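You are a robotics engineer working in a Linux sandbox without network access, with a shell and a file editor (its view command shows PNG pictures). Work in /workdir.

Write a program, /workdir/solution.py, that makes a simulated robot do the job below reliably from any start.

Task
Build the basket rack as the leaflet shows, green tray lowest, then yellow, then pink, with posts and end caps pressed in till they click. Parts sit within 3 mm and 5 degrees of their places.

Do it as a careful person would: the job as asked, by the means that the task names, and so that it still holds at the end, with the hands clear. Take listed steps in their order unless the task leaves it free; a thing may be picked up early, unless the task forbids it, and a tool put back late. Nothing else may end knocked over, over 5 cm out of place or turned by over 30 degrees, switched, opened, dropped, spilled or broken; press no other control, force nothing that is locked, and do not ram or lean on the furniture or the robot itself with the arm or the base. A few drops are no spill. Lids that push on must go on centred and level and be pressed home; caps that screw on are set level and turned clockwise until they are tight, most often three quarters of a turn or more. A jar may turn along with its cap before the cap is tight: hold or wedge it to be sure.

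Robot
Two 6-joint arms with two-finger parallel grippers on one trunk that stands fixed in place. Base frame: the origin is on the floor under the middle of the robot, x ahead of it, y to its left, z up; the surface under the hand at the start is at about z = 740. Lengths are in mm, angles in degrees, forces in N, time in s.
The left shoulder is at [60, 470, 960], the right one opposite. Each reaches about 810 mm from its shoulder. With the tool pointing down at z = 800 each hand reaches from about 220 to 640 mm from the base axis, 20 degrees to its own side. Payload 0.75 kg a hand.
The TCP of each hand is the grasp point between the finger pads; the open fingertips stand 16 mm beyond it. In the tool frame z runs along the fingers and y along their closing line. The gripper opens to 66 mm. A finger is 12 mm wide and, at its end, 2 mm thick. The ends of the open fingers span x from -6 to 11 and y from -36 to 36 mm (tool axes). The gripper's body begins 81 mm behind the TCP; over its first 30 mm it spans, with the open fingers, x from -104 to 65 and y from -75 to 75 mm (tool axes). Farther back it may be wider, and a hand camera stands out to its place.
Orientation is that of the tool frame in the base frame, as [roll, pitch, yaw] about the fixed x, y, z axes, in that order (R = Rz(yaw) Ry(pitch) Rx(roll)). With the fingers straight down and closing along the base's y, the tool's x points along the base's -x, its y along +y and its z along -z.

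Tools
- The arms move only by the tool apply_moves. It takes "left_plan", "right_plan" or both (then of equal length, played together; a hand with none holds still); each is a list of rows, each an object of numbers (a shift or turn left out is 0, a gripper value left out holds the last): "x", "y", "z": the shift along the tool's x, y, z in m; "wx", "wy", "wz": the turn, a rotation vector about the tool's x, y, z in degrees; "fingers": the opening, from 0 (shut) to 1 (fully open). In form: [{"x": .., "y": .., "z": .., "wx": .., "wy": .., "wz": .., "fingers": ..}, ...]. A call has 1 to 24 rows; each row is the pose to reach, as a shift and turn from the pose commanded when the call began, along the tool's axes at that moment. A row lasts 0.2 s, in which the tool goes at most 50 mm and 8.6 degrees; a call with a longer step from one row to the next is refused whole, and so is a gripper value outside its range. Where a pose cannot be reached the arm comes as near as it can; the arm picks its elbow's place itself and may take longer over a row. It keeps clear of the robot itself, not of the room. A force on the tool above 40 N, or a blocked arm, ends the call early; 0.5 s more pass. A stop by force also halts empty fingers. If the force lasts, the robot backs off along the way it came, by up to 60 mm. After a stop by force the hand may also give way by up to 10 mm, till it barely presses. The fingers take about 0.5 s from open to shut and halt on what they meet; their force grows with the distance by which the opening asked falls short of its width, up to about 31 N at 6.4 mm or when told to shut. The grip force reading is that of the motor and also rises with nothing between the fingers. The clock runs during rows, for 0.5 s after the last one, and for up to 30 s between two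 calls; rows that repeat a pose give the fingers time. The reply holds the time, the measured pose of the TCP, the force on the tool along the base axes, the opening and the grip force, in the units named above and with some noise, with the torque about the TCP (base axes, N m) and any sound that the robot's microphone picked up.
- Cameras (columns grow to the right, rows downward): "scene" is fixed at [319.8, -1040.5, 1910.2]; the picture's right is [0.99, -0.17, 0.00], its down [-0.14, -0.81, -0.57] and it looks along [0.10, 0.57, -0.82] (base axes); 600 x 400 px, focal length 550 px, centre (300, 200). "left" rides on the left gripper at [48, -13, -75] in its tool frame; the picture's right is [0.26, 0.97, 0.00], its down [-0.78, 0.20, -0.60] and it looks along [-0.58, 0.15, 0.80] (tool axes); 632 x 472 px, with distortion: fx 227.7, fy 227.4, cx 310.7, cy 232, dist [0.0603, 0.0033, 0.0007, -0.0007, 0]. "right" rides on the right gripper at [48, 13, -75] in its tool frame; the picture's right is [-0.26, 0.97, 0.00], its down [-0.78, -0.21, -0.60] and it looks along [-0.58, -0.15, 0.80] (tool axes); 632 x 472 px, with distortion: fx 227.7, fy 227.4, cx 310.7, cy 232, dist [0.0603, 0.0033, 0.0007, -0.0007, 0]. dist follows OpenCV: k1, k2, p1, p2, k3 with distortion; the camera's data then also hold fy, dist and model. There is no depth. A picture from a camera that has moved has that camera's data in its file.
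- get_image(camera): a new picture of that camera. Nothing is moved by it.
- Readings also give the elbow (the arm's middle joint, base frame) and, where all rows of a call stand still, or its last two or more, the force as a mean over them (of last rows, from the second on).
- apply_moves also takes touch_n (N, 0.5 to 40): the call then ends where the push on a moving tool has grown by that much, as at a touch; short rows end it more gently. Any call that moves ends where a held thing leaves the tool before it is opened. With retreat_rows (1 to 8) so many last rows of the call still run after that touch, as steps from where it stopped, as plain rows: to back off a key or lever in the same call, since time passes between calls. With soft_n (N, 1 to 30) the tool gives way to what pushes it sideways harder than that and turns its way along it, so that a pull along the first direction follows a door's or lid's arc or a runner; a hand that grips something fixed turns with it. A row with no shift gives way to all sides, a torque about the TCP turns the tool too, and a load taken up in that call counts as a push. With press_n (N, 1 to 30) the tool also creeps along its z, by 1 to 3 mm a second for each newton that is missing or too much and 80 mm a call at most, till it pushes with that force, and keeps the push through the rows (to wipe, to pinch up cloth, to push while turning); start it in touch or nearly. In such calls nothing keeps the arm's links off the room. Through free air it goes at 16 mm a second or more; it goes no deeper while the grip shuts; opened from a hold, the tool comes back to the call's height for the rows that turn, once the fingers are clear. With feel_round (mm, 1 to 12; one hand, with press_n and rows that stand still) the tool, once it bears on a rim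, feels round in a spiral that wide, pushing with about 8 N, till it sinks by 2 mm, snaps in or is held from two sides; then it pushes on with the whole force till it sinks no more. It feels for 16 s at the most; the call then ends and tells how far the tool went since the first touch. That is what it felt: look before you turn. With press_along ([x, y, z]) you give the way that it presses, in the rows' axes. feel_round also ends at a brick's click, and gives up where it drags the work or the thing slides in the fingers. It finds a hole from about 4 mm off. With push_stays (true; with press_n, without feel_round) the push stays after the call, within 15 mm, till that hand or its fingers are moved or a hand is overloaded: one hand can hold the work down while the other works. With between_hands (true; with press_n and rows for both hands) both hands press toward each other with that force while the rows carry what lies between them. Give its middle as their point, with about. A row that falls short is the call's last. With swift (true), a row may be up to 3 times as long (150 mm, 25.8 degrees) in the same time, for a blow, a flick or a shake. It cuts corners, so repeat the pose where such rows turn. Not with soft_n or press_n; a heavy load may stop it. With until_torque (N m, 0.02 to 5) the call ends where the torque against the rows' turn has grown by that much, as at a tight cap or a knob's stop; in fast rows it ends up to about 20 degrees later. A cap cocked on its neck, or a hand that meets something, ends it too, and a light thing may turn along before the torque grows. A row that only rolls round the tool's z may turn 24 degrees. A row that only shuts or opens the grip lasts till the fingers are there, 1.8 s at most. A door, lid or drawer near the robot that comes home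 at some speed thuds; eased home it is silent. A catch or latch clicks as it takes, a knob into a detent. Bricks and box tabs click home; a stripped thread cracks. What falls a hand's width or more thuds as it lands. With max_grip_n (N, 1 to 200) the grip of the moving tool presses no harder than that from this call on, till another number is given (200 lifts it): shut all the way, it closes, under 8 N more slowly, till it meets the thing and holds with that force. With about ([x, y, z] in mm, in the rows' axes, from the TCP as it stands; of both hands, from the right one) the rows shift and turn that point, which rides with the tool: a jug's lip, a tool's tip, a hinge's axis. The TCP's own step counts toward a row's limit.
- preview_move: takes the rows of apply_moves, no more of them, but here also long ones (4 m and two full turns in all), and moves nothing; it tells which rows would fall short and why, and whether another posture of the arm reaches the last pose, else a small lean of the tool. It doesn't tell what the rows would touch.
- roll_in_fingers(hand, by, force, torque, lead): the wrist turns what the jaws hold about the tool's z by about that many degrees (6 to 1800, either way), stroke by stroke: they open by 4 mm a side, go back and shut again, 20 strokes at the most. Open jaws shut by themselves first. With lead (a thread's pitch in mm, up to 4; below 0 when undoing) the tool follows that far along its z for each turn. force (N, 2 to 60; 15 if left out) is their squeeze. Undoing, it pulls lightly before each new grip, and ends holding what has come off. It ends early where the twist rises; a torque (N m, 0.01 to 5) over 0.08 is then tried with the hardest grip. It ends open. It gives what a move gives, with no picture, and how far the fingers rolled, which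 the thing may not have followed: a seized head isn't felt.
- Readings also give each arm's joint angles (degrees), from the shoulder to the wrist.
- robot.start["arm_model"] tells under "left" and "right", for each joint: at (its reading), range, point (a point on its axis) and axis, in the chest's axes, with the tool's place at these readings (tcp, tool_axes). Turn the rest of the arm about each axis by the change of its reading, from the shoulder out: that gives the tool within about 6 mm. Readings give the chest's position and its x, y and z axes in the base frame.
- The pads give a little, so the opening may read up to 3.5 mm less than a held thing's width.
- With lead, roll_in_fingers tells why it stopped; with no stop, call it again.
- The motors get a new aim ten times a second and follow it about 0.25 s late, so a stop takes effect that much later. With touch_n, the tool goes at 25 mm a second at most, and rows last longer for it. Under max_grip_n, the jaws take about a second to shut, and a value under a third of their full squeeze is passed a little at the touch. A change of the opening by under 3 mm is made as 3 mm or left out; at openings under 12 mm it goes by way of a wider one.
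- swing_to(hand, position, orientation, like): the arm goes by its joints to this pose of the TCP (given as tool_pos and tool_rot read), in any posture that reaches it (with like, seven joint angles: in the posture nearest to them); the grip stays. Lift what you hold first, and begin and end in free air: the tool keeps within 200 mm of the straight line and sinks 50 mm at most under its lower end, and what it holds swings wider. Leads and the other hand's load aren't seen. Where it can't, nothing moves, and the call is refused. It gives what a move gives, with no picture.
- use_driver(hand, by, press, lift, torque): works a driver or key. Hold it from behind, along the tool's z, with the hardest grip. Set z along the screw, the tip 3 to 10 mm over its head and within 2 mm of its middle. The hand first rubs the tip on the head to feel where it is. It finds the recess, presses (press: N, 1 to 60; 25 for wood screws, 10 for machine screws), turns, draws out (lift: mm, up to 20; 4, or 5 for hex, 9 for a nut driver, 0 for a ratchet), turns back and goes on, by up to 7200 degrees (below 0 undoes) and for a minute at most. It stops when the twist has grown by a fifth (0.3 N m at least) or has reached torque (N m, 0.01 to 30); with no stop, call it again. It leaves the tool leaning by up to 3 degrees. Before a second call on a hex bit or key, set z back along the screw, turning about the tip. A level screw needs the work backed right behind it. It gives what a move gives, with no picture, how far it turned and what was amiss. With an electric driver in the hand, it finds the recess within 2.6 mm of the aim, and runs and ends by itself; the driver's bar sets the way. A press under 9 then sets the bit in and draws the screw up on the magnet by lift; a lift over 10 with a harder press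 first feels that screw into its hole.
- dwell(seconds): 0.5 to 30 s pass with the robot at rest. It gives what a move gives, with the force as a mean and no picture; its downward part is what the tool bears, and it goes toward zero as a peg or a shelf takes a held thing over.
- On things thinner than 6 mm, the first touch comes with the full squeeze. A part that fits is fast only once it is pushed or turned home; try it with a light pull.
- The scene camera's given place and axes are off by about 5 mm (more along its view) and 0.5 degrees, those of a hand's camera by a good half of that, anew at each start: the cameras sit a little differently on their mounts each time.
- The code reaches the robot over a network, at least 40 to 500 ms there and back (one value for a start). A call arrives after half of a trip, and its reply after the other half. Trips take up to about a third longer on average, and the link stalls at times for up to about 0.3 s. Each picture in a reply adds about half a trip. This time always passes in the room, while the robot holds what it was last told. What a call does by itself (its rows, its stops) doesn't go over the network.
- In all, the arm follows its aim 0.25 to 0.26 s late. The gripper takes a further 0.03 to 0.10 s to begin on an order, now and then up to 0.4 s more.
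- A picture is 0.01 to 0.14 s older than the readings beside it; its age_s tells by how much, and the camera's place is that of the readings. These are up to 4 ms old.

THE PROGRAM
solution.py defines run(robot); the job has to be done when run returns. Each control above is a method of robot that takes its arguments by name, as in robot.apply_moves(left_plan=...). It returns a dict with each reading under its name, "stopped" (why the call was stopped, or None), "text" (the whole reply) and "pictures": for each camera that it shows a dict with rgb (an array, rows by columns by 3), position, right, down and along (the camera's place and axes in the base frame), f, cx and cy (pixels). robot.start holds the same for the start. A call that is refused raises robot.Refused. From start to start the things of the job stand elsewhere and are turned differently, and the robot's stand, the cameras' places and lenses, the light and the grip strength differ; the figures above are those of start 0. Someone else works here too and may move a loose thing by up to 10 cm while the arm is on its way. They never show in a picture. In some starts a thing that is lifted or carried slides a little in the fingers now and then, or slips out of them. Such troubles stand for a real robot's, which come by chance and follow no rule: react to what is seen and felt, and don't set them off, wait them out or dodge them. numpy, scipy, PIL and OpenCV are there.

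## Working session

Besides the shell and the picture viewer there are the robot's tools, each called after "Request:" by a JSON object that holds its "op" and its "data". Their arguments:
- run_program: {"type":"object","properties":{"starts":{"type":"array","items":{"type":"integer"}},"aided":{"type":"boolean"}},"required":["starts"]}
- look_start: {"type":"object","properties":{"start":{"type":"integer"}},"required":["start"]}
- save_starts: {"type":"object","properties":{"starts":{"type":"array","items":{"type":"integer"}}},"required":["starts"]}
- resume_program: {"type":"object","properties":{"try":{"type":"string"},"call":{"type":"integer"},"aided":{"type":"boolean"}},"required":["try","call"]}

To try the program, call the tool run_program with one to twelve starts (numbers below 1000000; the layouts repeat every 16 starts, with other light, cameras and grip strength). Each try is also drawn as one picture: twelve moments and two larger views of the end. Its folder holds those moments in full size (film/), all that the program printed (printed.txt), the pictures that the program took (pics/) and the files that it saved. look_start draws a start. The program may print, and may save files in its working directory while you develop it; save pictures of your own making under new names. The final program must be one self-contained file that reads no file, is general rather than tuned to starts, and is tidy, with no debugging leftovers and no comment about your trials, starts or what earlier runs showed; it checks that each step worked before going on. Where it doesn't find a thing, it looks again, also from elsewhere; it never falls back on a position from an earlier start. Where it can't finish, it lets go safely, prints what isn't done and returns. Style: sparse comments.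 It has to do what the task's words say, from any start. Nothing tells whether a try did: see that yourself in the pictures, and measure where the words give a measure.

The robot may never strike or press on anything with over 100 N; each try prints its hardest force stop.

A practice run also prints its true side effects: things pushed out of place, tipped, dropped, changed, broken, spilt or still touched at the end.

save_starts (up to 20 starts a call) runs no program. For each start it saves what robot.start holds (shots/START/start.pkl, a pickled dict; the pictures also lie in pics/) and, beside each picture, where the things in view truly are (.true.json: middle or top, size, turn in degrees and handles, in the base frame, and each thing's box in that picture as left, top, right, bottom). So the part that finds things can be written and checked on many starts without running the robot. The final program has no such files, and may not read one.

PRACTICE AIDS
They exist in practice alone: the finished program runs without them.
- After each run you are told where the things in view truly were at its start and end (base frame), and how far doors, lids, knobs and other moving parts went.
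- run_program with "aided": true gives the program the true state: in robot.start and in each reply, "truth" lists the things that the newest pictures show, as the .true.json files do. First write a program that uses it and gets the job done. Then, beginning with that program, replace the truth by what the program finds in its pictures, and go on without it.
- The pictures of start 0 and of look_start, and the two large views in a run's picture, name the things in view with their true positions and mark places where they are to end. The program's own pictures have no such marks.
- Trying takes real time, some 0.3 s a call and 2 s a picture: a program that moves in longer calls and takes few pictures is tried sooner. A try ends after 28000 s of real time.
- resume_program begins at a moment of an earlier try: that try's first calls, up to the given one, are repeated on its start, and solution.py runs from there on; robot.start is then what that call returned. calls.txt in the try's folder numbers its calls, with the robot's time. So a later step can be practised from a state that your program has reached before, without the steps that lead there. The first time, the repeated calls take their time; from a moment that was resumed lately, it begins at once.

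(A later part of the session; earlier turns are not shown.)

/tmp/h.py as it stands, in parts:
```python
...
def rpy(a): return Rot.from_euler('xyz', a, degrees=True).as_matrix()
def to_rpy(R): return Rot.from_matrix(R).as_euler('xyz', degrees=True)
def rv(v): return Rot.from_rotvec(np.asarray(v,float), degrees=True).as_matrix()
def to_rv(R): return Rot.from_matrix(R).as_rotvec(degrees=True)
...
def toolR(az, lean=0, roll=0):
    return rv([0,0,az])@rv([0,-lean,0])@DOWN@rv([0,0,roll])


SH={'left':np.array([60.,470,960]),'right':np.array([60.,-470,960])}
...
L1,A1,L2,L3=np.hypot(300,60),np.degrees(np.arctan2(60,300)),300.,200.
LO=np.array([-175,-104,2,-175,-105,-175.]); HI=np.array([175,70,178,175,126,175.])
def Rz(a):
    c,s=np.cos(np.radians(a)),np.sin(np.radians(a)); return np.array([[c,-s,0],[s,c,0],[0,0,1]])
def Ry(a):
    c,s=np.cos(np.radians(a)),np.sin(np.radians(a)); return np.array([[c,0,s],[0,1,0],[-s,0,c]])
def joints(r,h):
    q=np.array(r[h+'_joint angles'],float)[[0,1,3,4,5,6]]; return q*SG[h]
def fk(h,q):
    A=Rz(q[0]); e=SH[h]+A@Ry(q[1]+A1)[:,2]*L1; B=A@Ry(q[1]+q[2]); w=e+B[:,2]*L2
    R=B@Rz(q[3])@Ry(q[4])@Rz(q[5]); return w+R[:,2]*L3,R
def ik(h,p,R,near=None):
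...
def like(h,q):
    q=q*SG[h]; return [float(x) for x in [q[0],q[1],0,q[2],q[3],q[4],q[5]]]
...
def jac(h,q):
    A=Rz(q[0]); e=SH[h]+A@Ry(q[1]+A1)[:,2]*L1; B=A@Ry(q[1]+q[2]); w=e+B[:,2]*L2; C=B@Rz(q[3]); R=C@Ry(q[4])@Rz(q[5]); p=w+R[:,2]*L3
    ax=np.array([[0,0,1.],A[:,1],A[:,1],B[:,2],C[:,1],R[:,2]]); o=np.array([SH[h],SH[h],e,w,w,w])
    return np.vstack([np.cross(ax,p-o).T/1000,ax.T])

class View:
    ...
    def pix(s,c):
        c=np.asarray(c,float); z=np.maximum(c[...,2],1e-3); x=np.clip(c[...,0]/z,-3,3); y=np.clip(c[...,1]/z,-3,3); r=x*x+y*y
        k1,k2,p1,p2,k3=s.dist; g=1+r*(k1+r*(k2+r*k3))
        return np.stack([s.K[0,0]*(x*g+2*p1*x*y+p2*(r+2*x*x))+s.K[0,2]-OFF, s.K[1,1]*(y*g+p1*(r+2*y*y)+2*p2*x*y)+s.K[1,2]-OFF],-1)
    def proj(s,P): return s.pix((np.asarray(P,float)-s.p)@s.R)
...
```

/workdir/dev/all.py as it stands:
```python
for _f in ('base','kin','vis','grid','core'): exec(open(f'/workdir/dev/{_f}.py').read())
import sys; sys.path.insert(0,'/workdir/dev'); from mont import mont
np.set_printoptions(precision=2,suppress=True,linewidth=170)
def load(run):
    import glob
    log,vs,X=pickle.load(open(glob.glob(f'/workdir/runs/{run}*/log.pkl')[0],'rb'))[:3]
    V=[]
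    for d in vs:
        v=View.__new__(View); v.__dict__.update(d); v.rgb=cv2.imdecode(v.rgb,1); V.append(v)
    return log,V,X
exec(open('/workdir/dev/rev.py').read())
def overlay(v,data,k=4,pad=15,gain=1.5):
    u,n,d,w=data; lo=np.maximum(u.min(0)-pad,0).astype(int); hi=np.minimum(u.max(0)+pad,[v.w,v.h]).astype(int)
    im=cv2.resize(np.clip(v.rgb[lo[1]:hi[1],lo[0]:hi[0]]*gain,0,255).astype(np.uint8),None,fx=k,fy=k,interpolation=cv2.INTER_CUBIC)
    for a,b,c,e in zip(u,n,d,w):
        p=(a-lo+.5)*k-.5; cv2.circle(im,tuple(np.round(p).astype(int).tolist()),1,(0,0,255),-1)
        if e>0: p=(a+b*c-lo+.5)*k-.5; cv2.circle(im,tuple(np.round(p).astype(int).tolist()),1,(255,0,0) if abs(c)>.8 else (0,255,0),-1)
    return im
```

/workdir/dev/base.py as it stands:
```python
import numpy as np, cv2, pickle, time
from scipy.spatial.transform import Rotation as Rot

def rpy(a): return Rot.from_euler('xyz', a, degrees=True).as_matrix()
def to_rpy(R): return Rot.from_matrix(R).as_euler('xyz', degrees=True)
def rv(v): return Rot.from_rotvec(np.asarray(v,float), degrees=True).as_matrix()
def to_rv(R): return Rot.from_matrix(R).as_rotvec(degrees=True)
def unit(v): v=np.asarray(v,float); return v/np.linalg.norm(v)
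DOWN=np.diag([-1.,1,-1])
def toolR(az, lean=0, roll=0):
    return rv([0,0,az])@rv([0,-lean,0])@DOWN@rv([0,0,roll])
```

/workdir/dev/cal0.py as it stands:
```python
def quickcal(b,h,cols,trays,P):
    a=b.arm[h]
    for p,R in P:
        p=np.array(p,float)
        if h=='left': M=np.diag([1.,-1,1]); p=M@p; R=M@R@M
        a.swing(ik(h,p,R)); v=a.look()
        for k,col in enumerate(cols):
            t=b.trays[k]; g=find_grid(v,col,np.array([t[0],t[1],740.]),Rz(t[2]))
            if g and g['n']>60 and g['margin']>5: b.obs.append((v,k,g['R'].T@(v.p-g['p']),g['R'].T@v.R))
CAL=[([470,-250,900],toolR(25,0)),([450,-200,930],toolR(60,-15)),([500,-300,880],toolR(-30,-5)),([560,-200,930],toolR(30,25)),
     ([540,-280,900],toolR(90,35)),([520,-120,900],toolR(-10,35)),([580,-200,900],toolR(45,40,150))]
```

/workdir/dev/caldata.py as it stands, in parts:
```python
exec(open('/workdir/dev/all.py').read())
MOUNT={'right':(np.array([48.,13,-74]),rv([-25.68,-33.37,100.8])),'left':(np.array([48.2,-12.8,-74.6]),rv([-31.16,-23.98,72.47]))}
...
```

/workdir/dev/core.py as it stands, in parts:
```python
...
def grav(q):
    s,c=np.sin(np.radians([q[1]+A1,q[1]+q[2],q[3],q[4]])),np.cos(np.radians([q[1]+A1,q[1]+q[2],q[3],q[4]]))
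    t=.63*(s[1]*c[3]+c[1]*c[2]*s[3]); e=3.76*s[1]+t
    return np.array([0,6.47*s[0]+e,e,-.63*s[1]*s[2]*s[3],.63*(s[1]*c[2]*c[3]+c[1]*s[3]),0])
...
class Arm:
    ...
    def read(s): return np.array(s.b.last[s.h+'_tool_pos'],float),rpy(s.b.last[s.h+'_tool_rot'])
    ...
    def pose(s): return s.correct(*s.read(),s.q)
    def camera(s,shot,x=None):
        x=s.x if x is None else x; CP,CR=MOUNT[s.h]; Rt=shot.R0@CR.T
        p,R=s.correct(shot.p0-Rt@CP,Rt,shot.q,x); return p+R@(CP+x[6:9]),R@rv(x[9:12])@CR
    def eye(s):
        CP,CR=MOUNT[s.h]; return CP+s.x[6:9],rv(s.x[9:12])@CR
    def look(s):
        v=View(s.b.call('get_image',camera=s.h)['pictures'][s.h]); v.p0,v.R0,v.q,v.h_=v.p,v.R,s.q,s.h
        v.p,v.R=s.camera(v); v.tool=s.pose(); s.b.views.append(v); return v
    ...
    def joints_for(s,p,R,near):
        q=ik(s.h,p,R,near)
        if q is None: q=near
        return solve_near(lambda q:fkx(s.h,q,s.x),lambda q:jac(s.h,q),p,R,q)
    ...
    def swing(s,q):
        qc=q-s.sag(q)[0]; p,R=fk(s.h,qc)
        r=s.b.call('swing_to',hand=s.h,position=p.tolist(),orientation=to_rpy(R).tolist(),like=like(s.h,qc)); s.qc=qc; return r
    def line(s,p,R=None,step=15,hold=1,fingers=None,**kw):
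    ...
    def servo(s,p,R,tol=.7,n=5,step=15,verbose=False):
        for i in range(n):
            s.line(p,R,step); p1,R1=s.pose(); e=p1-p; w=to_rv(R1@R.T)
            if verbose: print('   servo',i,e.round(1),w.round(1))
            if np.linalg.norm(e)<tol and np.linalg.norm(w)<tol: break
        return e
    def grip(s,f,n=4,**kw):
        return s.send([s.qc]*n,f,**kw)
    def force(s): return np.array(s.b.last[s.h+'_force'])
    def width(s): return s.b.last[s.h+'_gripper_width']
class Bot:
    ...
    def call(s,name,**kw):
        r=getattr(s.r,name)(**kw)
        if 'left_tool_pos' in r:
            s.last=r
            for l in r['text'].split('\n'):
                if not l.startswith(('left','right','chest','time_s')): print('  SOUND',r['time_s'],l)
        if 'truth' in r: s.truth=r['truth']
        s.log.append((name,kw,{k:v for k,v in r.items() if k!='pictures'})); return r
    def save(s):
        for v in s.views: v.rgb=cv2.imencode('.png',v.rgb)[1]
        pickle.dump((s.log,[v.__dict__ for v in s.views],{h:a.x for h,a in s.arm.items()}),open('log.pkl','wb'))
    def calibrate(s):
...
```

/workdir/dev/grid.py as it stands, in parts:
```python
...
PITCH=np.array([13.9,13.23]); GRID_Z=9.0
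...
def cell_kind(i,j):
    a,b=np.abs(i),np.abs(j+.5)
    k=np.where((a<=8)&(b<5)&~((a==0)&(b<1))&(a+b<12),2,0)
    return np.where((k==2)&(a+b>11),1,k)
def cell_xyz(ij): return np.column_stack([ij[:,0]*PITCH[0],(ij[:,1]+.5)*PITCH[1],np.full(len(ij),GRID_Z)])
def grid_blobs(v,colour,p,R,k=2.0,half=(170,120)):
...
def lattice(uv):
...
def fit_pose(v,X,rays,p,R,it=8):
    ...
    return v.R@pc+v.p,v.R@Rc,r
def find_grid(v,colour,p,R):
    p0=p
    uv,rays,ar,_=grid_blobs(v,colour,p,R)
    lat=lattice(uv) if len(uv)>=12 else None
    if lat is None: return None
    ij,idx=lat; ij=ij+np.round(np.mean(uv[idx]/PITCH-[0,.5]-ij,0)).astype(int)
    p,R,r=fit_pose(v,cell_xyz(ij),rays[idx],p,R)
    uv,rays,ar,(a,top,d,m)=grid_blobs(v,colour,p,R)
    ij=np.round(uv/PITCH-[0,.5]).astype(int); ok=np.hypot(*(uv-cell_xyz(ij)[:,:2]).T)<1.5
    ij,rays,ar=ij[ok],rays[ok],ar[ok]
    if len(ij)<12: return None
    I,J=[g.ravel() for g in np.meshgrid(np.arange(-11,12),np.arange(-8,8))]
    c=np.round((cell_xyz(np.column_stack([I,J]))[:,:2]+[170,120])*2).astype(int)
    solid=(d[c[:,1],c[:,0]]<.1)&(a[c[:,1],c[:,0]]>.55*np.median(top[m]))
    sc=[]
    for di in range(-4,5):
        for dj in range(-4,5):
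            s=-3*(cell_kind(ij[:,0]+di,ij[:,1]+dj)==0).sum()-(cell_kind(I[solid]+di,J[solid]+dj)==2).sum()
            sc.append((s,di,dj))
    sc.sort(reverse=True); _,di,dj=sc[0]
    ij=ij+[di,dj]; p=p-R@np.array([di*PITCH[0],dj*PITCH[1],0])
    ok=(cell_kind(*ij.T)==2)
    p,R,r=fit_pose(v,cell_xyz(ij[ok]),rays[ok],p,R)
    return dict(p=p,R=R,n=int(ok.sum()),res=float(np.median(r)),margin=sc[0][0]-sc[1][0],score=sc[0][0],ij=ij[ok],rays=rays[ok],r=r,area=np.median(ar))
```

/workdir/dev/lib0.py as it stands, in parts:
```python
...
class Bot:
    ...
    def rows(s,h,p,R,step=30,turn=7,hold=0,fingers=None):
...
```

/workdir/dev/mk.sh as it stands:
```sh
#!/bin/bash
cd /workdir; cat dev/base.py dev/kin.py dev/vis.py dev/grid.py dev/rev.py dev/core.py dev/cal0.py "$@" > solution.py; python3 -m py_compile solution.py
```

```bash
cd /workdir
python3 - <<'E'
s=open('/workdir/dev/grid.py').read()
i=s.index("def find_grid")
s=s[:i]+'''HULL=np.array([[[-141,-89,17],[141,89,27]],[[-128,-79,6],[128,79,27]],[[88,-89,-1],[141,89,45]],[[-141,-89,-1],[-88,89,45]]],float)
FLANGE=np.array([[u,s*84,26] for s in (-1,1) for u in range(-80,81,8)]+[[s*135,w,44] for s in (-1,1) for w in range(-64,65,8)],float)
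def hue(rgb):
    c=np.log(np.asarray(rgb,np.float32)+12); return c-c.mean(-1,keepdims=True)
def outline_misses(v,ref,p,R,shifts):
    if not hasattr(v,'hue'): v.hue=hue(cv2.blur(v.rgb,(3,3)))
    ref=hue(ref); k=v.hue@ref/(ref@ref); own=(k>.55)&(np.linalg.norm(v.hue-k[...,None]*ref,axis=2)<.3*k*np.linalg.norm(ref))
    lit=v.rgb.max(2)>60
    px=np.argwhere((own&lit)[2::4,2::4])[:,::-1]*4+2
    if len(px)==0: return np.zeros(len(shifts))
    d=v.rays(px)@v.R.T@R; d[np.abs(d)<1e-9]=1e-9; out=[]
    for s in shifts:
        o=R.T@(v.p-p)+s; t=(HULL[:,:,None]-o)/d
        hit=(t.max(1).min(2)>np.maximum(t.min(1).max(2),0)).any(0)
        area=np.clip((26-o[2])/d[:,2],0,400)**2*16/v.K[0,0]**2
        c=(FLANGE-o)@R.T@v.R; u=np.round(v.pix(c)).astype(int); u=u[(c[:,2]>15)&(u>=0).all(1)&(u<[v.w,v.h]).all(1)]
        out.append(area[~hit].sum()/60+.5*((k[u[:,1],u[:,0]]<.4)&lit[u[:,1],u[:,0]]).sum())
    return np.array(out)
def find_grid(v,colour,p,R,sure=40,pivot=(0,0,0)):
    c0=p+R@pivot
    uv,rays,ar,_=grid_blobs(v,colour,p,R)
    lat=lattice(uv) if len(uv)>=12 else None
    if lat is None: return None
    ij,idx=lat; ij=ij+np.round(np.mean(uv[idx]/PITCH-[0,.5]-ij,0)).astype(int)
    p,R,r=fit_pose(v,cell_xyz(ij),rays[idx],p,R)
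    uv,rays,ar,(a,top,d,m)=grid_blobs(v,colour,p,R)
    ij=np.round(uv/PITCH-[0,.5]).astype(int); ok=np.hypot(*(uv-cell_xyz(ij)[:,:2]).T)<1.5
    ij,rays,ar=ij[ok],rays[ok],ar[ok]
    if len(ij)<12: return None
    I,J=[g.ravel() for g in np.meshgrid(np.arange(-11,12),np.arange(-8,8))]
    c=np.round((cell_xyz(np.column_stack([I,J]))[:,:2]+[170,120])*2).astype(int)
    solid=(d[c[:,1],c[:,0]]<.1)&(a[c[:,1],c[:,0]]>.55*np.median(top[m]))
    D=np.array([(i,j) for i in range(-5,6) for j in range(-5,6)]); S=np.column_stack([D*PITCH,0*D[:,0]])
    cost=np.array([3.*(cell_kind(*(ij+e).T)==0).sum()+(cell_kind(I[solid]+e[0],J[solid]+e[1])==2).sum()*.5 for e in D])
    cost+=((p+(pivot-S)@R.T-c0)**2).sum(1)/sure**2
    few=np.argsort(cost)[:12]
    u=np.round(v.proj((cell_xyz(ij)+[*PITCH/2,0])@R.T+p)).astype(int).clip(0,[v.w-1,v.h-1])
    cost=cost[few]+outline_misses(v,np.median(v.rgb[u[:,1],u[:,0]],0),p,R,S[few])
    best=few[cost.argmin()]; ij=ij+D[best]; p=p-R@S[best]
    ok=(cell_kind(*ij.T)==2)
    if ok.sum()<12: return None
    p,R,r=fit_pose(v,cell_xyz(ij[ok]),rays[ok],p,R)
    return dict(p=p,R=R,n=int(ok.sum()),res=float(np.median(r)),margin=float(np.diff(np.sort(cost)[:2])[0]),ij=ij[ok],rays=rays[ok],r=r)
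'''
open('/workdir/dev/grid.py','w').write(s)
exec(open('/workdir/dev/all.py').read())
import time
for run in ('007','008','009'):
    log,V,X=load(run)
    T={'green':(576.5,-165,-90.5),'yellow':(593,179,-81.7),'pink':(574,-480.2,-90.5)}
    if run=='009': T={'green':(616.3,-243.9,-98.9),'yellow':(683.2,115,-90.1),'pink':(567.7,-555.5,-98.9)}
    t0=time.time()
    for i,v in enumerate(V[:24] if run=='007' else V[:7]):
        if i<7: 
            b=Bot.__new__(Bot); a=Arm.__new__(Arm); a.h='right'; a.x=X['right']; v.p,v.R=a.camera(v)
        o=[]
        for col,t in T.items():
            g=find_grid(v,col,np.array([t[0]+15,t[1]-20,740.]),Rz(t[2]+5))
            if g: o.append(f"{col[0]} n{g['n']} m{g['margin']:.0f} e{np.linalg.norm(g['p']-[t[0],t[1],740]):.1f}")
        print(run,i,' | '.join(o),end=' ;; ')
    print(time.time()-t0)
E
```

```text
007 0 g n116 m10 e0.2 | y n17 m2 e80.2 | p n121 m8 e0.2 ;; 007 1 g n137 m48 e0.2 | y n138 m12 e0.8 | p n84 m7 e0.4 ;; 007 2 g n68 m13 e0.2 | p n103 m8 e0.5 ;; 007 3 g n118 m10 e0.3 | y n64 m2 e1.1 ;; 007 4 g n150 m11 e0.3 ;; 007 5 g n128 m41 e0.2 | p n54 m7 e0.3 ;; 007 6 g n144 m60 e0.1 | p n71 m1 e14.1 ;; 007 7 p n97 m23 e0.4 ;; 007 8 p n93 m3 e0.6 ;; 007 9  ;; 007 10 p n33 m3 e0.3 ;; 007 11  ;; 007 12 p n119 m1 e13.1 ;; 007 13 p n75 m8 e0.8 ;; 007 14  ;; 007 15  ;; 007 16  ;; 007 17  ;; 007 18 p n51 m1 e13.4 ;; 007 19 g n29 m9 e0.2 | p n82 m20 e0.2 ;; 007 20 g n21 m11 e0.5 | p n74 m19 e0.4 ;; 007 21 g n28 m9 e0.4 | p n79 m22 e0.4 ;; 007 22 g n18 m0 e0.8 | p n88 m18 e0.3 ;; 007 23 g n21 m3 e0.3 | p n97 m16 e0.4 ;; 4.521308898925781
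008 0 g n114 m10 e0.4 | y n20 m0 e83.0 | p n121 m9 e0.3 ;; 008 1 g n137 m49 e0.4 | y n138 m11 e1.3 | p n84 m7 e0.1 ;; 008 2 g n68 m12 e0.1 | p n105 m7 e0.2 ;; 008 3 g n119 m10 e0.5 | y n60 m2 e0.7 ;; 008 4 g n150 m10 e0.7 ;; 008 5 g n128 m39 e0.6 | p n57 m8 e0.8 ;; 008 6 g n144 m61 e0.3 | p n71 m1 e13.8 ;; 1.518101692199707
009 0 g n115 m10 e0.2 | y n19 m0 e24.4 | p n121 m9 e0.3 ;; 009 1 g n135 m47 e0.2 | y n139 m12 e21.2 | p n83 m7 e0.5 ;; 009 2 g n68 m8 e0.4 | p n104 m8 e0.4 ;; 009 3 g n114 m10 e0.8 | y n67 m1 e20.8 ;; 009 4 g n150 m10 e0.2 ;; 009 5 g n129 m43 e0.2 | p n59 m7 e0.7 ;; 009 6 g n145 m63 e0.1 | p n71 m1 e13.9 ;; 1.8139212131500244
```

```bash
cd /workdir; cat > dev/e9.py <<'E'
def tool_of(a,v):
    pc,Rc=a.eye(); R=v.R@Rc.T; return v.p-R@pc,R
def rim_grip(side,tilt,lean,depth,along=0):
    # side: outward direction in the tray frame, degrees
    e=np.array([along,-87.5,23.5]) if side%180 else np.array([along,-139.5,41.5])
    c,s=np.cos(np.radians(tilt)),np.sin(np.radians(tilt)); n=np.array([0,-c,-s]); t=np.array([0,s,-c])
    reach=16*np.cos(np.radians(lean))+9*abs(np.sin(np.radians(lean)))
    T=Rz(side+90); return T@(e-6.3*n+(depth-reach)*t),T@rv([tilt,0,0])@toolR(180,lean),T@(e-5*n)
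def run(robot):
    np.set_printoptions(precision=1,suppress=True,linewidth=170)
    b=Bot(robot); a=b.arm['right']; l=b.arm['left']
    b.trays=[np.array([572,-160,-90.]),np.array([585,183,-81.]),np.array([572,-475,-90.])]
    l.swing(ik('left',[300,400,1020],toolR(0,10)))
    quickcal(b,'right',['green','yellow','pink'],b.trays,CAL)
    b.calibrate(); print(a.x)
    try:
        t=b.trays[2]; tp,tR=np.array([t[0],t[1],740.]),Rz(t[2])
        for side,tilt,lean,depth in ((-90,27,15,23),(-90,15,15,17),(0,25,20,30),(0,22,35,34)):
            pg,Rg,piv=rim_grip(side,tilt,lean,depth)
            R=tR@Rg; P=tp+tR@pg
            a.swing(a.joints_for(P-[0,0,-110],R,ik('right',P,R)))
            a.grip(.45); a.servo(P-35*R[:,2],R,tol=2); v=a.look(); g=find_grid(v,'pink',tp,tR,8); tp,tR=g['p'],g['R']
            R=tR@Rg; P=tp+tR@pg; a.servo(P,R,tol=1)
            hold=[Rg.T@-pg,Rg.T]
            def see(tag):
                v=a.look(); p,Rt=tool_of(a,v); best=None; ax=Rz(side+90)[:,0]
                for d in (0,8,16,24,32,40):
                    Re=Rt@hold[1]@rv(-d*ax); pe=p+Rt@hold[0]+Rt@hold[1]@piv-Re@piv; g=find_grid(v,'pink',pe,Re,4,piv)
                    if g and (best is None or g['n']>best['n']): best=g
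                g=best
                if not g: print(tag,None); return
                hold[:]=Rt.T@(g['p']-p),Rt.T@g['R']
                print(tag,'tcp in tray',g['R'].T@(p-g['p']),'rot',to_rv(Rg@Rt.T@g['R']),'world',g['p'],to_rpy(g['R']),g['n'],round(g['margin']),a.width(),a.force()); return g
            def want(dz): Rn=tR@hold[1].T; return tp+[0,0,dz]-Rn@hold[0],Rn
            print('side',side,'tilt',tilt); see('open'); a.grip(0); see('shut')
            p0,R0=a.pose(); a.line(p0+[0,0,150 if side else 120],R0,step=8); see('up')
            a.line(*want(90),step=10); see('level'); a.line(*want(90),step=10); see('level')
            p1,R1=a.pose(); a.line(p1+[0,30,40],R1,step=25); a.line(p1,R1,step=25); b.call('dwell',seconds=15); see('shaken')
            b.call('get_image',camera='scene')
            a.line(*want(12),step=8); see('low'); a.line(*want(0),step=4); see('down'); a.grip(.4); g=see('let go')
            p1,R1=a.pose(); a.line(p1-45*R1[:,2],R1,step=8); v=a.look(); g=find_grid(v,'pink',tp,tR,10); tp,tR=g['p'],g['R']; print('after',tp,to_rpy(tR))
            a.line(a.pose()[0]+[0,0,80])
    finally: b.save()
E
dev/mk.sh dev/e9.py
```

```text
(no output)
```

Request:
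{"op": "run_program", "data": {"starts": [0], "aided": true}}

```text
start 0: the program crashed; ended at 117 s after 67 calls; force stops 1, the hardest at 43 N; side effects: rk high is still touched; picture: runs/010_start0/film.png
truly, at the start (base frame, mm): basket tray middle [572.0, -160.0, 762.0], turned -90.0 degrees; basket tray middle [585.0, 183.0, 762.0], turned -81.0 degrees; basket tray middle [572.0, -475.0, 762.0], turned -90.0 degrees; rack post middle [361.0, 139.0, 751.0], turned -162.0 degrees; rack post middle [412.0, 17.0, 786.0], turned -90.0 degrees; rack post middle [412.0, -38.0, 786.0], turned -90.0 degrees; rack post middle [457.0, -97.0, 751.0], turned 66.0 degrees; rack post middle [433.0, -171.0, 751.0], turned -63.0 degrees; rack post middle [412.0, -283.0, 786.0], turned -90.0 degrees; rack post middle [412.0, -338.0, 786.0], turned -90.0 degrees; rack post middle [406.0, -545.0, 751.0], turned -138.0 degrees; end cap middle [406.0, 231.0, 750.0], turned -120.0 degrees; end cap middle [446.0, 160.0, 750.0], turned 107.0 degrees; end cap middle [393.0, -447.0, 750.0], turned -100.0 degrees; end cap middle [342.0, -630.0, 750.0], turned 91.0 degrees
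truly, at the end (base frame, mm): basket tray middle [572.0, -160.0, 762.0], turned -90.0 degrees; basket tray middle [585.0, 183.0, 762.0], turned -81.0 degrees; basket tray middle [524.0, -523.0, 829.0], turned -92.0 degrees; rack post middle [361.0, 139.0, 751.0], turned -162.0 degrees; rack post middle [412.0, 17.0, 786.0], turned -90.0 degrees; rack post middle [412.0, -38.0, 786.0], turned -90.0 degrees; rack post middle [457.0, -97.0, 751.0], turned 66.0 degrees; rack post middle [433.0, -171.0, 751.0], turned -63.0 degrees; rack post middle [412.0, -283.0, 786.0], turned -90.0 degrees; rack post middle [412.0, -338.0, 786.0], turned -90.0 degrees; rack post middle [406.0, -545.0, 751.0], turned -138.0 degrees; end cap middle [406.0, 231.0, 750.0], turned -120.0 degrees; end cap middle [446.0, 160.0, 750.0], turned 107.0 degrees; end cap middle [342.0, -630.0, 750.0], turned 91.0 degrees
UND 97.6 stops so far: 1, the hardest at 43 N
  SOUND 98.8 stops so far: 1, the hardest at 43 N
  SOUND 99.9 stops so far: 1, the hardest at 43 N
  SOUND 101.1 stops so far: 1, the hardest at 43 N
  SOUND 102.3 stops so far: 1, the hardest at 43 N
side -90 tilt 15
open tcp in tray [ -0.4 -80.7  26.1] rot [ 0.  -0.   0.1] world [ 547.5 -480.7  740.4] [  0.1  -0.1 -87.9] 69 20 30.1 [ 0.3  0.8 -2.7]
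  SOUND 105.1 stops so far: 1, the hardest at 43 N
shut tcp in tray [ -0.6 -80.6  26.5] rot [-2.1  0.3 -1.4] world [ 549.6 -482.7  742.3] [ -1.1  -0.1 -88.8] 73 20 13.0 [-0.6  0.5  0.4]
  SOUND 110.9 stops so far: 1, the hardest at 43 N
up tcp in tray [ -1.7 -79.1  22.8] rot [-33.3   0.4   0.3] world [ 521.8 -485.1  854.2] [-33.2   0.  -87.8] 68 15 7.4 [ 1.   0.3 -3.4]
  SOUND 114.0 stops so far: 1, the hardest at 43 N
!! None ['right hand out of reach, approached as far as the arm can: row 8 (row 8: joint 6 at its end (1 is at the shoulder); short by 8.0 mm and 4.0 degrees)']
level tcp in tray [ -1.6 -80.3  22.9] rot [-33.3   0.4   0.3] world [ 542.9 -482.5  836.1] [-10.5  -0.2 -87.9] 69 19 7.2 [0.8 0.8 1.6]
  SOUND 116.3 stops so far: 1, the hardest at 43 N
!! None ['right hand out of reach, approached as far as the arm can: row 4 (row 4: joint 6 at its end (1 is at the shoulder); short by 18.0 mm and 4.0 degrees)']
level tcp in tray [ -1.5 -80.3  23. ] rot [-33.2   0.4   0.2] world [ 520.5 -531.6  809.2] [-12.8 -10.2 -92.5] 69 17 7.4 [ 2.7 -0.4 -1.7]
Traceback (most recent call last):
  File "solution.py", line 391, in run
    p1,R1=a.pose(); a.line(p1+[0,30,40],R1,step=25); a.line(p1,R1,step=25); b.call('dwell',seconds=15); see('shaken')
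                    ~~~~~~^^^^^^^^^^^^^^^^^^^^^^^^^
  File "solution.py", line 306, in line
    return s.send(qs+[qs[-1]]*hold,fingers,**kw)
           ~~~~~~^^^^^^^^^^^^^^^^^^^^^^^^^^^^^^^
  File "solution.py", line 290, in send
    r=s.b.call('apply_moves',**{h+'_plan':rows},**kw); s.qc=q.copy()
  File "solution.py", line 322, in call
    r=getattr(s.r,name)(**kw)
Refused: row 1 steps farther than a row can; nothing moved
```

```bash
cd /workdir; grep -v "stops so far" runs/010_start0/printed.txt | head -18; python3 - <<'E'
exec(open('/workdir/dev/all.py').read())
log,V,X=load('010')
for i,(n,k,r) in enumerate(log):
    if 'time_s' in r and 'right_tool_pos' in r and 40<r['time_s']<100: print(i,n,r['time_s'],r['right_tool_pos'],joints(r,'right'),r['right_force'],r['stopped'])
E
```

```text
cal rms [0.2 0.1 0.3 0.1 0.1 0.1] [[ 576.5 -165.1  -90.5]
 [ 593.1  178.5  -81.7]
 [ 573.9 -480.6  -90.5]]
[-0.   0.1  0.2 -1.4 -0.4  1.9  0.7 -3.3  3.   0.3 -0.1  0.1  0.  -0.   0.8 -0.2 -0.4  0.2  0.8  0.   0. ]
side -90 tilt 27
open tcp in tray [  1.1 -78.4  24.6] rot [-0.3  0.1  0.2] world [ 574.8 -480.6  740.1] [  0.1  -0.1 -90.4] 84 23 29.9 [-12.5  -2.9  24.4]
  SOUND 38.9 stopped in row 1 (right hand): the force on the tool passed its limit at 43 N (the readings are from after the stop); the commanded pose is now the measured one
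!! stopped in row 1 (right hand): the force on the tool passed its limit at 43 N (the readings are from after the stop); the commanded pose is now the measured one []
shut tcp in tray [  0.7 -82.   22.1] rot [-0.   0.3 -0.5] world [ 578.5 -480.1  740.6] [  0.1  -0.1 -90.8] 74 22 18.5 [ 2.4 -0.2  0.4]
up None
level None
level None
shaken tcp in tray [  4.6 -71.9  27.4] rot [-29.7   2.8   8.8] world [ 542.3 -477.3  803.1] [-28.2   4.  -84.1] 12 1 19.1 [-1.3  0.9  1.4]
!! None ['right hand out of reach, approached as far as the arm can: row 4 (row 4: joint 6 at its end (1 is at the shoulder); short by 5.0 mm and 2.0 degrees)']
low tcp in tray [ 10.1 -67.1  23.5] rot [-29.6   7.7  17.1] world [ 546.4 -464.2  796.4] [-20.2   8.4 -78.3] 12 3 19.1 [ 0.3 -0.4  0.7]
down None
let go None
after [ 547.9 -494.9  740.3] [  0.1  -0.1 -88. ]
27 apply_moves 44.4 [497.1, -479.9, 925.3] [ -10.2    6.6  114.9   33.8   37.4 -127.3] [0.4, 0.1, -2.3] None
29 apply_moves 47.6 [493.8, -478.9, 860.0] [ -10.3   14.2  119.3   45.4   29.1 -141.7] [-0.7, -0.7, 0.9] None
31 apply_moves 49.5 [493.2, -479.4, 852.7] [ -10.2   15.1  119.4   45.2   28.4 -141.8] [0.3, -1.1, 1.2] None
33 apply_moves 51.7 [494.2, -449.2, 906.0] [  -5.4    7.6  117.9   35.4   32.1 -126.9] [0.6, 0.0, -2.2] None
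34 apply_moves 53.3 [495.0, -487.9, 862.4] [ -11.2   13.7  119.6   45.2   28.1 -141.3] [-0.6, -0.4, 2.8] None
35 dwell 69.1 [493.6, -488.1, 860.5] [ -11.3   13.9  119.8   45.2   28.  -141.4] [-1.3, 0.9, 1.4] None
38 apply_moves 71.8 [497.0, -489.3, 839.4] [ -10.9   16.2  125.5   77.6   19.  -173.6] [0.3, -0.4, 0.7] None
40 apply_moves 78.1 [267.1, -634.9, 792.0] [ -4.9  22.8 141.7 -66.2  53.4 -48.5] [-2.3, 0.6, 2.4] None
41 apply_moves 79.1 [267.5, -635.0, 791.6] [ -4.9  22.9 141.7 -66.3  53.4 -48.5] [-1.3, 0.0, 3.2] None
43 apply_moves 81.3 [267.8, -634.6, 791.8] [ -4.7  23.1 141.6 -66.3  53.5 -48.5] [-2.1, -0.5, 1.6] None
45 apply_moves 85.1 [464.1, -605.9, 952.3] [  2.4  12.1 110.5 -58.5  63.7 -52.2] [-0.9, -0.4, -1.3] None
47 apply_moves 88.6 [626.0, -619.7, 1145.3] [  1.9  33.1  45.2 -58.4  80.5 -61.1] [-7.1, 0.1, -3.4] None
48 swing_to 91.2 [468.2, -492.6, 872.7] [ -12.4   13.9  112.6   26.9   46.8 -125.4] [3.9, -1.5, -0.8] None
49 apply_moves 93.2 [466.6, -492.4, 873.7] [ -12.5   13.5  113.    26.9   46.7 -125.4] [-1.4, 0.8, 0.8] None
50 apply_moves 95.4 [459.2, -504.1, 798.1] [ -14.3   22.4  117.9   35.5   34.5 -137.8] [1.5, 1.1, 1.2] None
52 apply_moves 97.6 [466.3, -479.0, 766.6] [ -10.2   27.6  117.6   40.3   29.2 -139.6] [-3.2, -0.1, 1.6] None
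53 apply_moves 98.8 [467.1, -478.7, 764.9] [ -10.4   28.1  117.2   40.9   29.7 -140.8] [-3.3, 0.3, 1.3] None
54 apply_moves 99.9 [465.5, -481.6, 764.0] [ -10.8   28.1  117.5   41.    29.5 -140.7] [3.9, -0.4, -3.1] None
```

View /workdir/runs/010_start0/film.png

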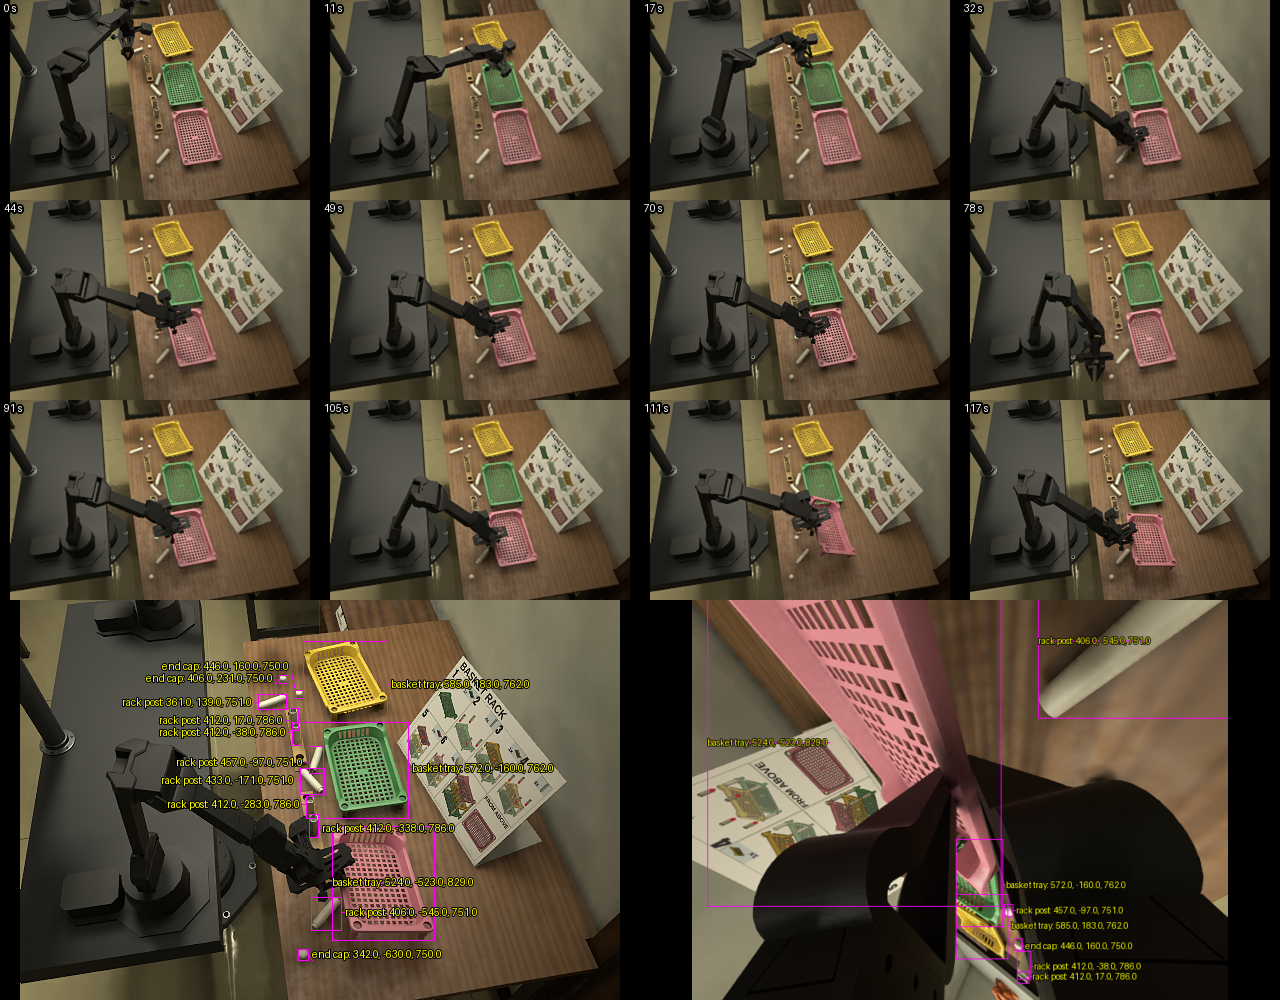

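```bash
cd /workdir
python3 - <<'E'
exec(open('/workdir/dev/all.py').read())
log,V,X=load('008')
st=pickle.load(open('shots/0/start.pkl','rb'))
print([j['range'] for j in st['arm_model']['right']['joints']] if 'joints' in st['arm_model']['right'] else st['arm_model']['right'])
# rebuild commanded joints
A=[];B=[];pc=None
for run in ('008','007','009'):
  log,V,X=load(run); pc=None
  for n,k,r in log:
    if n=='swing_to' and k['hand']=='right': pc,Rc=np.array(k['position']),rpy(k['orientation'])
    elif n=='apply_moves' and 'right_plan' in k and pc is not None:
        w=k['right_plan'][-1]; pc=pc+Rc@np.array([w['x'],w['y'],w['z']])*1000; Rc=Rc@rv([w['wx'],w['wy'],w['wz']])
    else: continue
    q=joints(r,'right'); qc=ik('right',pc,Rc,q); qm=ik('right',np.array(r['right_tool_pos']),rpy(r['right_tool_rot']),q)
    tau=jac('right',q).T@np.r_[r['right_force'],r['right_torque']]
    A.append(np.c_[qm-qc,grav(q)]); B.append(tau)
A=np.array(A);B=np.array(B)
for j in range(6):
    M=np.c_[B[:,j],A[:,j,1],np.ones(len(B))]; s=np.linalg.lstsq(M,A[:,j,0],rcond=None)[0]
    print(j,'deg/Nm',s.round(3),'K',round(57.3/s[0]),'res',(M@s-A[:,j,0]).std().round(2),'tau sd',B[:,j].std().round(2))
E
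```

```text
{'at': [50.57, 9.06, 0.0, 81.86, 0.03, 90.26, 50.28], 'range': [[-175.0, 175.0], [-104.0, 70.0], [0.0, 0.0], [2.0, 178.0], [-175.0, 175.0], [-105.0, 126.0], [-175.0, 175.0]], 'point': [[60.0, -470.0, -48.1], [60.0, -470.0, 0.0], [60.0, -470.0, 0.0], [127.4, -388.1, 286.9], [254.4, -233.6, 283.7], [317.9, -156.4, 282.1], [316.5, -158.0, 177.3]], 'axis': [[0.0, 0.0, 1.0], [-0.7723, 0.6352, 0.0], [0.0, 0.0, 0.0], [-0.7723, 0.6352, 0.0], [0.6351, 0.7722, -0.0161], [-0.7723, 0.6352, 0.0005], [-0.0134, -0.0155, -0.9998]], 'slides': [False, False, False, False, False, False, False], 'tcp': [315.3, -159.5, 82.4], 'tool_axes': [[-0.9999, -0.0041, 0.0127], [-0.0043, 0.9999, -0.0155], [-0.0126, -0.0155, -0.9998]]}
0 deg/Nm [0.27 0.   0.  ] K 211 res 0.21 tau sd 0.33
1 deg/Nm [0.28 0.1  0.1 ] K 204 res 0.48 tau sd 2.6
2 deg/Nm [0.28 0.16 0.09] K 207 res 0.3 tau sd 1.8
3 deg/Nm [ 1.5   1.07 -0.05] K 38 res 0.57 tau sd 0.19
4 deg/Nm [0.35 0.36 0.01] K 163 res 0.33 tau sd 0.66
5 deg/Nm [1.11 0.   0.03] K 52 res 0.61 tau sd 0.07
```

```bash
cd /workdir; cp dev/core.py dev/core_old.py; cat > dev/core.py <<'E'

MOUNT={'right':(np.array([48.,13,-74]),rv([-25.68,-33.37,100.8])),'left':(np.array([48.2,-12.8,-74.6]),rv([-31.16,-23.98,72.47]))}
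PRIOR=np.array([1.5,.7,.7,3,3,2, 2.5,2.5,2.5, .3,.3,.3, 6,6,3, .3,.3, 1.5,1, .1,.1])
STIFF=np.array([210,210,220,60,70,40.]); UP=np.array([0,0,1.]); TABLE=740.; REACH=596
class Fault(Exception): pass
def grav(q):
    s,c=np.sin(np.radians([q[1]+A1,q[1]+q[2],q[3],q[4]])),np.cos(np.radians([q[1]+A1,q[1]+q[2],q[3],q[4]]))
    t=.63*(s[1]*c[3]+c[1]*c[2]*s[3]); e=3.76*s[1]+t
    return np.array([0,6.47*s[0]+e,e,-.63*s[1]*s[2]*s[3],.63*(s[1]*c[2]*c[3]+c[1]*s[3]),0])
def fkx(h,q,x):
    g=grav(q); q=q+x[:6]; q[1:3]+=x[19:21]*(g[1:3]-[8,3.5])
    A=rv([x[15],x[16],0])@Rz(q[0]); e=SH[h]+x[12:15]+A@Ry(q[1]+A1)[:,2]*(L1+x[17]); B=A@Ry(q[1]+q[2]); w=e+B[:,2]*(L2+x[18])
    R=B@Rz(q[3])@Ry(q[4])@Rz(q[5]); return w+R[:,2]*L3,R
def within(q,m=3): return bool((q>LO+m).all() and (q<HI-m).all())
class Arm:
    def __init__(s,bot,h):
        s.b=bot; s.h=h; s.x=np.zeros(len(PRIOR)); s.qc=s.q-s.sag(s.q)[0]
    @property
    def q(s): return joints(s.b.last,s.h)
    @property
    def force(s): return np.array(s.b.last[s.h+'_force'])
    @property
    def width(s): return s.b.last[s.h+'_gripper_width']
    def read(s): return np.array(s.b.last[s.h+'_tool_pos'],float),rpy(s.b.last[s.h+'_tool_rot'])
    def correct(s,p,R,q,x=None):
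        p0,R0=fk(s.h,q); p1,R1=fkx(s.h,q,s.x if x is None else x); return p+p1-p0,R1@R0.T@R
    def pose(s): return s.correct(*s.read(),s.q)
    def eye(s,x=None):
        x=s.x if x is None else x; CP,CR=MOUNT[s.h]; return CP+x[6:9],rv(x[9:12])@CR
    def place(s,v,x=None):
        CP,CR=MOUNT[s.h]; Rt=v.R0@CR.T; p,R=s.correct(v.p0-Rt@CP,Rt,v.q,x); pc,Rc=s.eye(x)
        v.tool=p,R; v.p,v.R=p+R@pc,R@Rc
    def look(s):
        v=View(s.b.call('get_image',camera=s.h)['pictures'][s.h]); v.p0,v.R0,v.q,v.hand,v.width=v.p,v.R,s.q,s.h,s.width
        s.place(v); s.b.views.append(v); return v
    def sag(s,q):
        g=grav(q); return g*[0,.16,.135,.8,.6,0],np.array([.24,.087*abs(g[1])+.02,.4,.17,.12,.24])
    def rough(s,p,R,near=None):
        """Joint readings for a true pose, to about 2 mm; both wrist postures unless one is asked for."""
        p=p-s.x[12:15]
        if np.linalg.norm(p-R[:,2]*L3-SH[s.h])>REACH: return []
        q=ik(s.h,p,R); Q=[t-s.x[:6] for t in (q,np.r_[q[:3],(q[3]+360)%360-180,-q[4],(q[5]+360)%360-180])]
        if near is not None: Q=[min(Q,key=lambda t:np.abs(t-near).sum())]
        return [t for t in Q if within(t)]
    def exact(s,p,R,q,n=4):
        for _ in range(n):
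            p1,R1=fkx(s.h,q,s.x); e=np.r_[np.degrees((p-p1)/1000),.2*to_rv(R@R1.T)]; A=jac(s.h,q)*np.array([1,1,1,.2,.2,.2])[:,None]
            q=q+np.linalg.solve(A.T@A+1e-5*np.eye(6),A.T@e)
        return q
    def send(s,qs,fingers=None,**kw):
        h=s.h; fine=[]; q0=s.qc
        for q in qs:
            (p0,R0),(p1,R1)=fk(h,q0),fk(h,q); n=int(max(np.linalg.norm(p1-p0)/40,np.linalg.norm(to_rv(R0.T@R1))/7))+1
            fine+=[q0+(q-q0)*(i+1)/n for i in range(n)]; q0=q
        if not all(within(q,0) for q in fine): raise Fault('a joint would pass its end')
        for k in range(0,len(fine),24):
            p0,R0=fk(h,s.qc); rows=[]
            for q in fine[k:k+24]:
                p,R=fk(h,q); row=dict(zip(('x','y','z','wx','wy','wz'),map(float,np.r_[R0.T@(p-p0)/1000,to_rv(R0.T@R)])))
                if fingers is not None: row['fingers']=float(fingers)
                rows.append(row)
            r=s.b.call('apply_moves',**{h+'_plan':rows},**kw); s.qc=q
            if r['stopped'] or 'out of reach' in r['text']:
                s.resync(); raise Fault(r['stopped'] or 'out of reach')
        return r
    def resync(s):
        s.qc=s.q
        try: s.swing(s.q)
        except s.b.r.Refused: pass
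    def swing(s,q):
        qc=q-s.sag(q)[0]; p,R=fk(s.h,qc)
        r=s.b.call('swing_to',hand=s.h,position=p.tolist(),orientation=to_rpy(R).tolist(),like=like(s.h,qc)); s.qc=qc
        if r['stopped']: s.qc=s.q; raise Fault(r['stopped'])
    def line(s,p,R=None,step=15,hold=1,fingers=None,**kw):
        p0,R0=s.pose(); R=R0 if R is None else R; p=np.asarray(p,float); w=to_rv(R0.T@R)
        n=int(max(1,np.ceil(np.linalg.norm(p-p0)/step),np.ceil(np.linalg.norm(w)/min(5,step/3))))
        q=s.q; f0=fkx(s.h,q,s.x); dp=f0[0]-p0; dR=f0[1]@R0.T; lag=q-s.qc; qs=[]
        for i in range(1,n+1):
            ref=q; goal=p0+(p-p0)*i/n+dp; q=s.exact(goal,dR@R0@rv(w*i/n),q)
            if np.linalg.norm(fkx(s.h,q,s.x)[0]-goal)>1 or np.abs(q-ref).max()>40: raise Fault('the way is out of reach')
            c,wd=s.sag(q); d=q-ref; lag=lag+c-s.sag(ref)[0]
            edge=np.where(d>0,np.minimum(lag,c-wd*.85),np.maximum(lag,c+wd*.85))
            lag=lag+np.clip(np.abs(d)/.12,0,1)*(edge-lag); qs.append(q-lag)
        return s.send(qs+[qs[-1]]*hold,fingers,**kw)
    def servo(s,p,R,tol=.8,n=5,step=15):
        for i in range(n):
            s.line(p,R,step); p1,R1=s.pose(); e=p1-p
            if np.linalg.norm(e)<tol and np.linalg.norm(to_rv(R1@R.T))<tol: break
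        return e
    def grip(s,mm,n=3): return s.send([s.qc]*n,min(1,mm/66))
class Bot:
    def __init__(s,robot):
        s.r=robot; s.last=robot.start; s.log=[]; s.views=[]; s.snaps=0
        s.arm={h:Arm(s,h) for h in ('left','right')}
    def call(s,name,**kw):
        r=getattr(s.r,name)(**kw)
        if 'left_tool_pos' in r:
            s.last=r
            for l in r['text'].split('\n'):
                if not l.startswith(('left','right','chest','time_s','stops so')): print('  TEXT',r['time_s'],l[:150])
                if l.startswith('heard'): s.snaps+=l.count('snap')
        if 'truth' in r: s.truth=r['truth']
        s.log.append((name,kw,{k:v for k,v in r.items() if k!='pictures'})); return r
    def scene(s):
        v=View(s.call('get_image',camera='scene')['pictures']['scene']); v.hand=None; s.views.append(v); return v
    def save(s):
        D=[{k:(cv2.imencode('.png',x)[1] if k=='rgb' else x) for k,x in v.__dict__.items() if k not in ('hue','tint')} for v in s.views]
        pickle.dump((s.log,D,{h:a.x for h,a in s.arm.items()}),open('log.pkl','wb'))
    def calibrate(s,obs,trays):
        """obs: (view, tray number, camera place and axes in that tray's frame)."""
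        n=len(PRIOR); arms=list(s.arm.values()); x=np.r_[arms[0].x,arms[1].x,np.ravel(trays)]; w=np.ones(len(obs))
        def misfit(x):
            for v in {id(o[0]):o[0] for o in obs}.values():
                i=arms.index(s.arm[v.hand]); arms[i].place(v,x[i*n:i*n+n])
            E=[]
            for v,k,pc,Rc in obs:
                t=x[2*n+3*k:][:3]; T=Rz(t[2]); E.append(np.r_[v.p-T@pc-[t[0],t[1],TABLE],4*to_rv(v.R@(T@Rc).T)])
            return np.array(E)
        P=np.diag(np.r_[.3/PRIOR,.3/PRIOR,np.full(3*len(trays),1e-3)]); x0=np.r_[np.zeros(2*n),np.ravel(trays)]
        for scale in (40,10,3,1.2):
            E=misfit(x); J=np.stack([(misfit(x+.01*e)-E)/.01 for e in np.eye(len(x))],-1); dx=0*x
            for _ in range(6):
                w=1/(1+(np.linalg.norm(E+J@dx,axis=1)/scale)**2)
                A=np.vstack([(J*w[:,None,None]).reshape(-1,len(x)),P]); dx=-np.linalg.lstsq(A,np.r_[(E*w[:,None]).ravel(),P@(x-x0)],rcond=None)[0]
            x=x+dx
        arms[0].x,arms[1].x=x[:n],x[n:2*n]
        return x[2*n:].reshape(-1,3),np.linalg.norm(misfit(x),axis=1)
E
cat > dev/cal0.py <<'E'

COLS=('green','yellow','pink')
PARK={'left':([300,380,1050],toolR(0,0)),'right':([300,-600,1050],toolR(0,0))}
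TOUR={'right':[([420,-170,950],toolR(10,-22)),([470,-250,930],toolR(40,5)),([540,-260,930],toolR(85,35)),([520,-170,930],toolR(-15,35)),([560,-230,930],toolR(45,40,150)),
               ([420,-330,950],toolR(0,-22)),([500,-330,930],toolR(-35,-5)),([420,-480,950],toolR(10,-22)),([420,-620,950],toolR(0,-22))],
      'left':[([420,250,950],toolR(0,-22)),([420,110,950],toolR(-10,-22)),([480,200,930],toolR(20,0)),([540,240,930],toolR(-85,35)),([520,120,930],toolR(15,35)),
              ([560,160,930],toolR(-45,40,-150)),([470,20,930],toolR(-45,15)),([390,-10,950],toolR(-25,-10))]}
def tour(b,trays):
    obs=[]
    for h in ('right','left'):
        a=b.arm[h]
        for p,R in TOUR[h]:
            Q=a.rough(np.array(p,float),R)
            if not Q: print('no way',h,p); continue
            a.swing(Q[0]); v=a.look()
            for k,col in enumerate(COLS):
                t=trays[k]; g=find_grid(v,col,np.array([t[0],t[1],TABLE]),Rz(t[2]))
                if g and g['n']>45 and g['margin']>4: obs.append((v,k,g['R'].T@(v.p-g['p']),g['R'].T@v.R))
        a.swing(ik(h,*PARK[h]))
    t0=time.time(); trays,E=b.calibrate(obs,trays); print('cal',time.time()-t0,trays.round(1).tolist(),' '.join(f'{o[0].hand[0]}{o[1]}:{e:.1f}' for o,e in zip(obs,E)))
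    for v in b.views:
        if v.hand: b.arm[v.hand].place(v)
    return trays
def true_trays(robot):
    T=robot.start['truth']; T=T['things'] if isinstance(T,dict) else T
    T=sorted([t for t in T if t['name']=='basket tray'],key=lambda t:t['centre'][1])
    return np.array([[*T[i]['centre'][:2],T[i]['yaw']] for i in (1,2,0)])
E
cat > dev/e10.py <<'E'
def run(robot):
    np.set_printoptions(precision=1,suppress=True,linewidth=170)
    b=Bot(robot); a=b.arm['right']; l=b.arm['left']
    try:
        for h in ('left','right'): b.arm[h].swing(ik(h,*PARK[h]))
        b.scene(); trays=tour(b,true_trays(robot)); print(a.x,l.x); b.scene()
        if abs(trays[1][0]-588)<8 and abs(trays[1][2]+81)<3:
            l.swing(l.rough(np.array([400,60,1010.]),toolR(-90,55))[0])
            for w,roll in ((66,0),(66,90),(66,45),(0,45),(0,90),(0,0),(0,-90),(0,-160)):
                R=toolR(0,0,roll); a.swing(a.rough(np.array([400,-110,1000.]),R)[0]); a.grip(w); l.look(); a.look()
            a.grip(66)
    finally: b.save()
E
dev/mk.sh dev/e10.py
```

```text
(no output)
```

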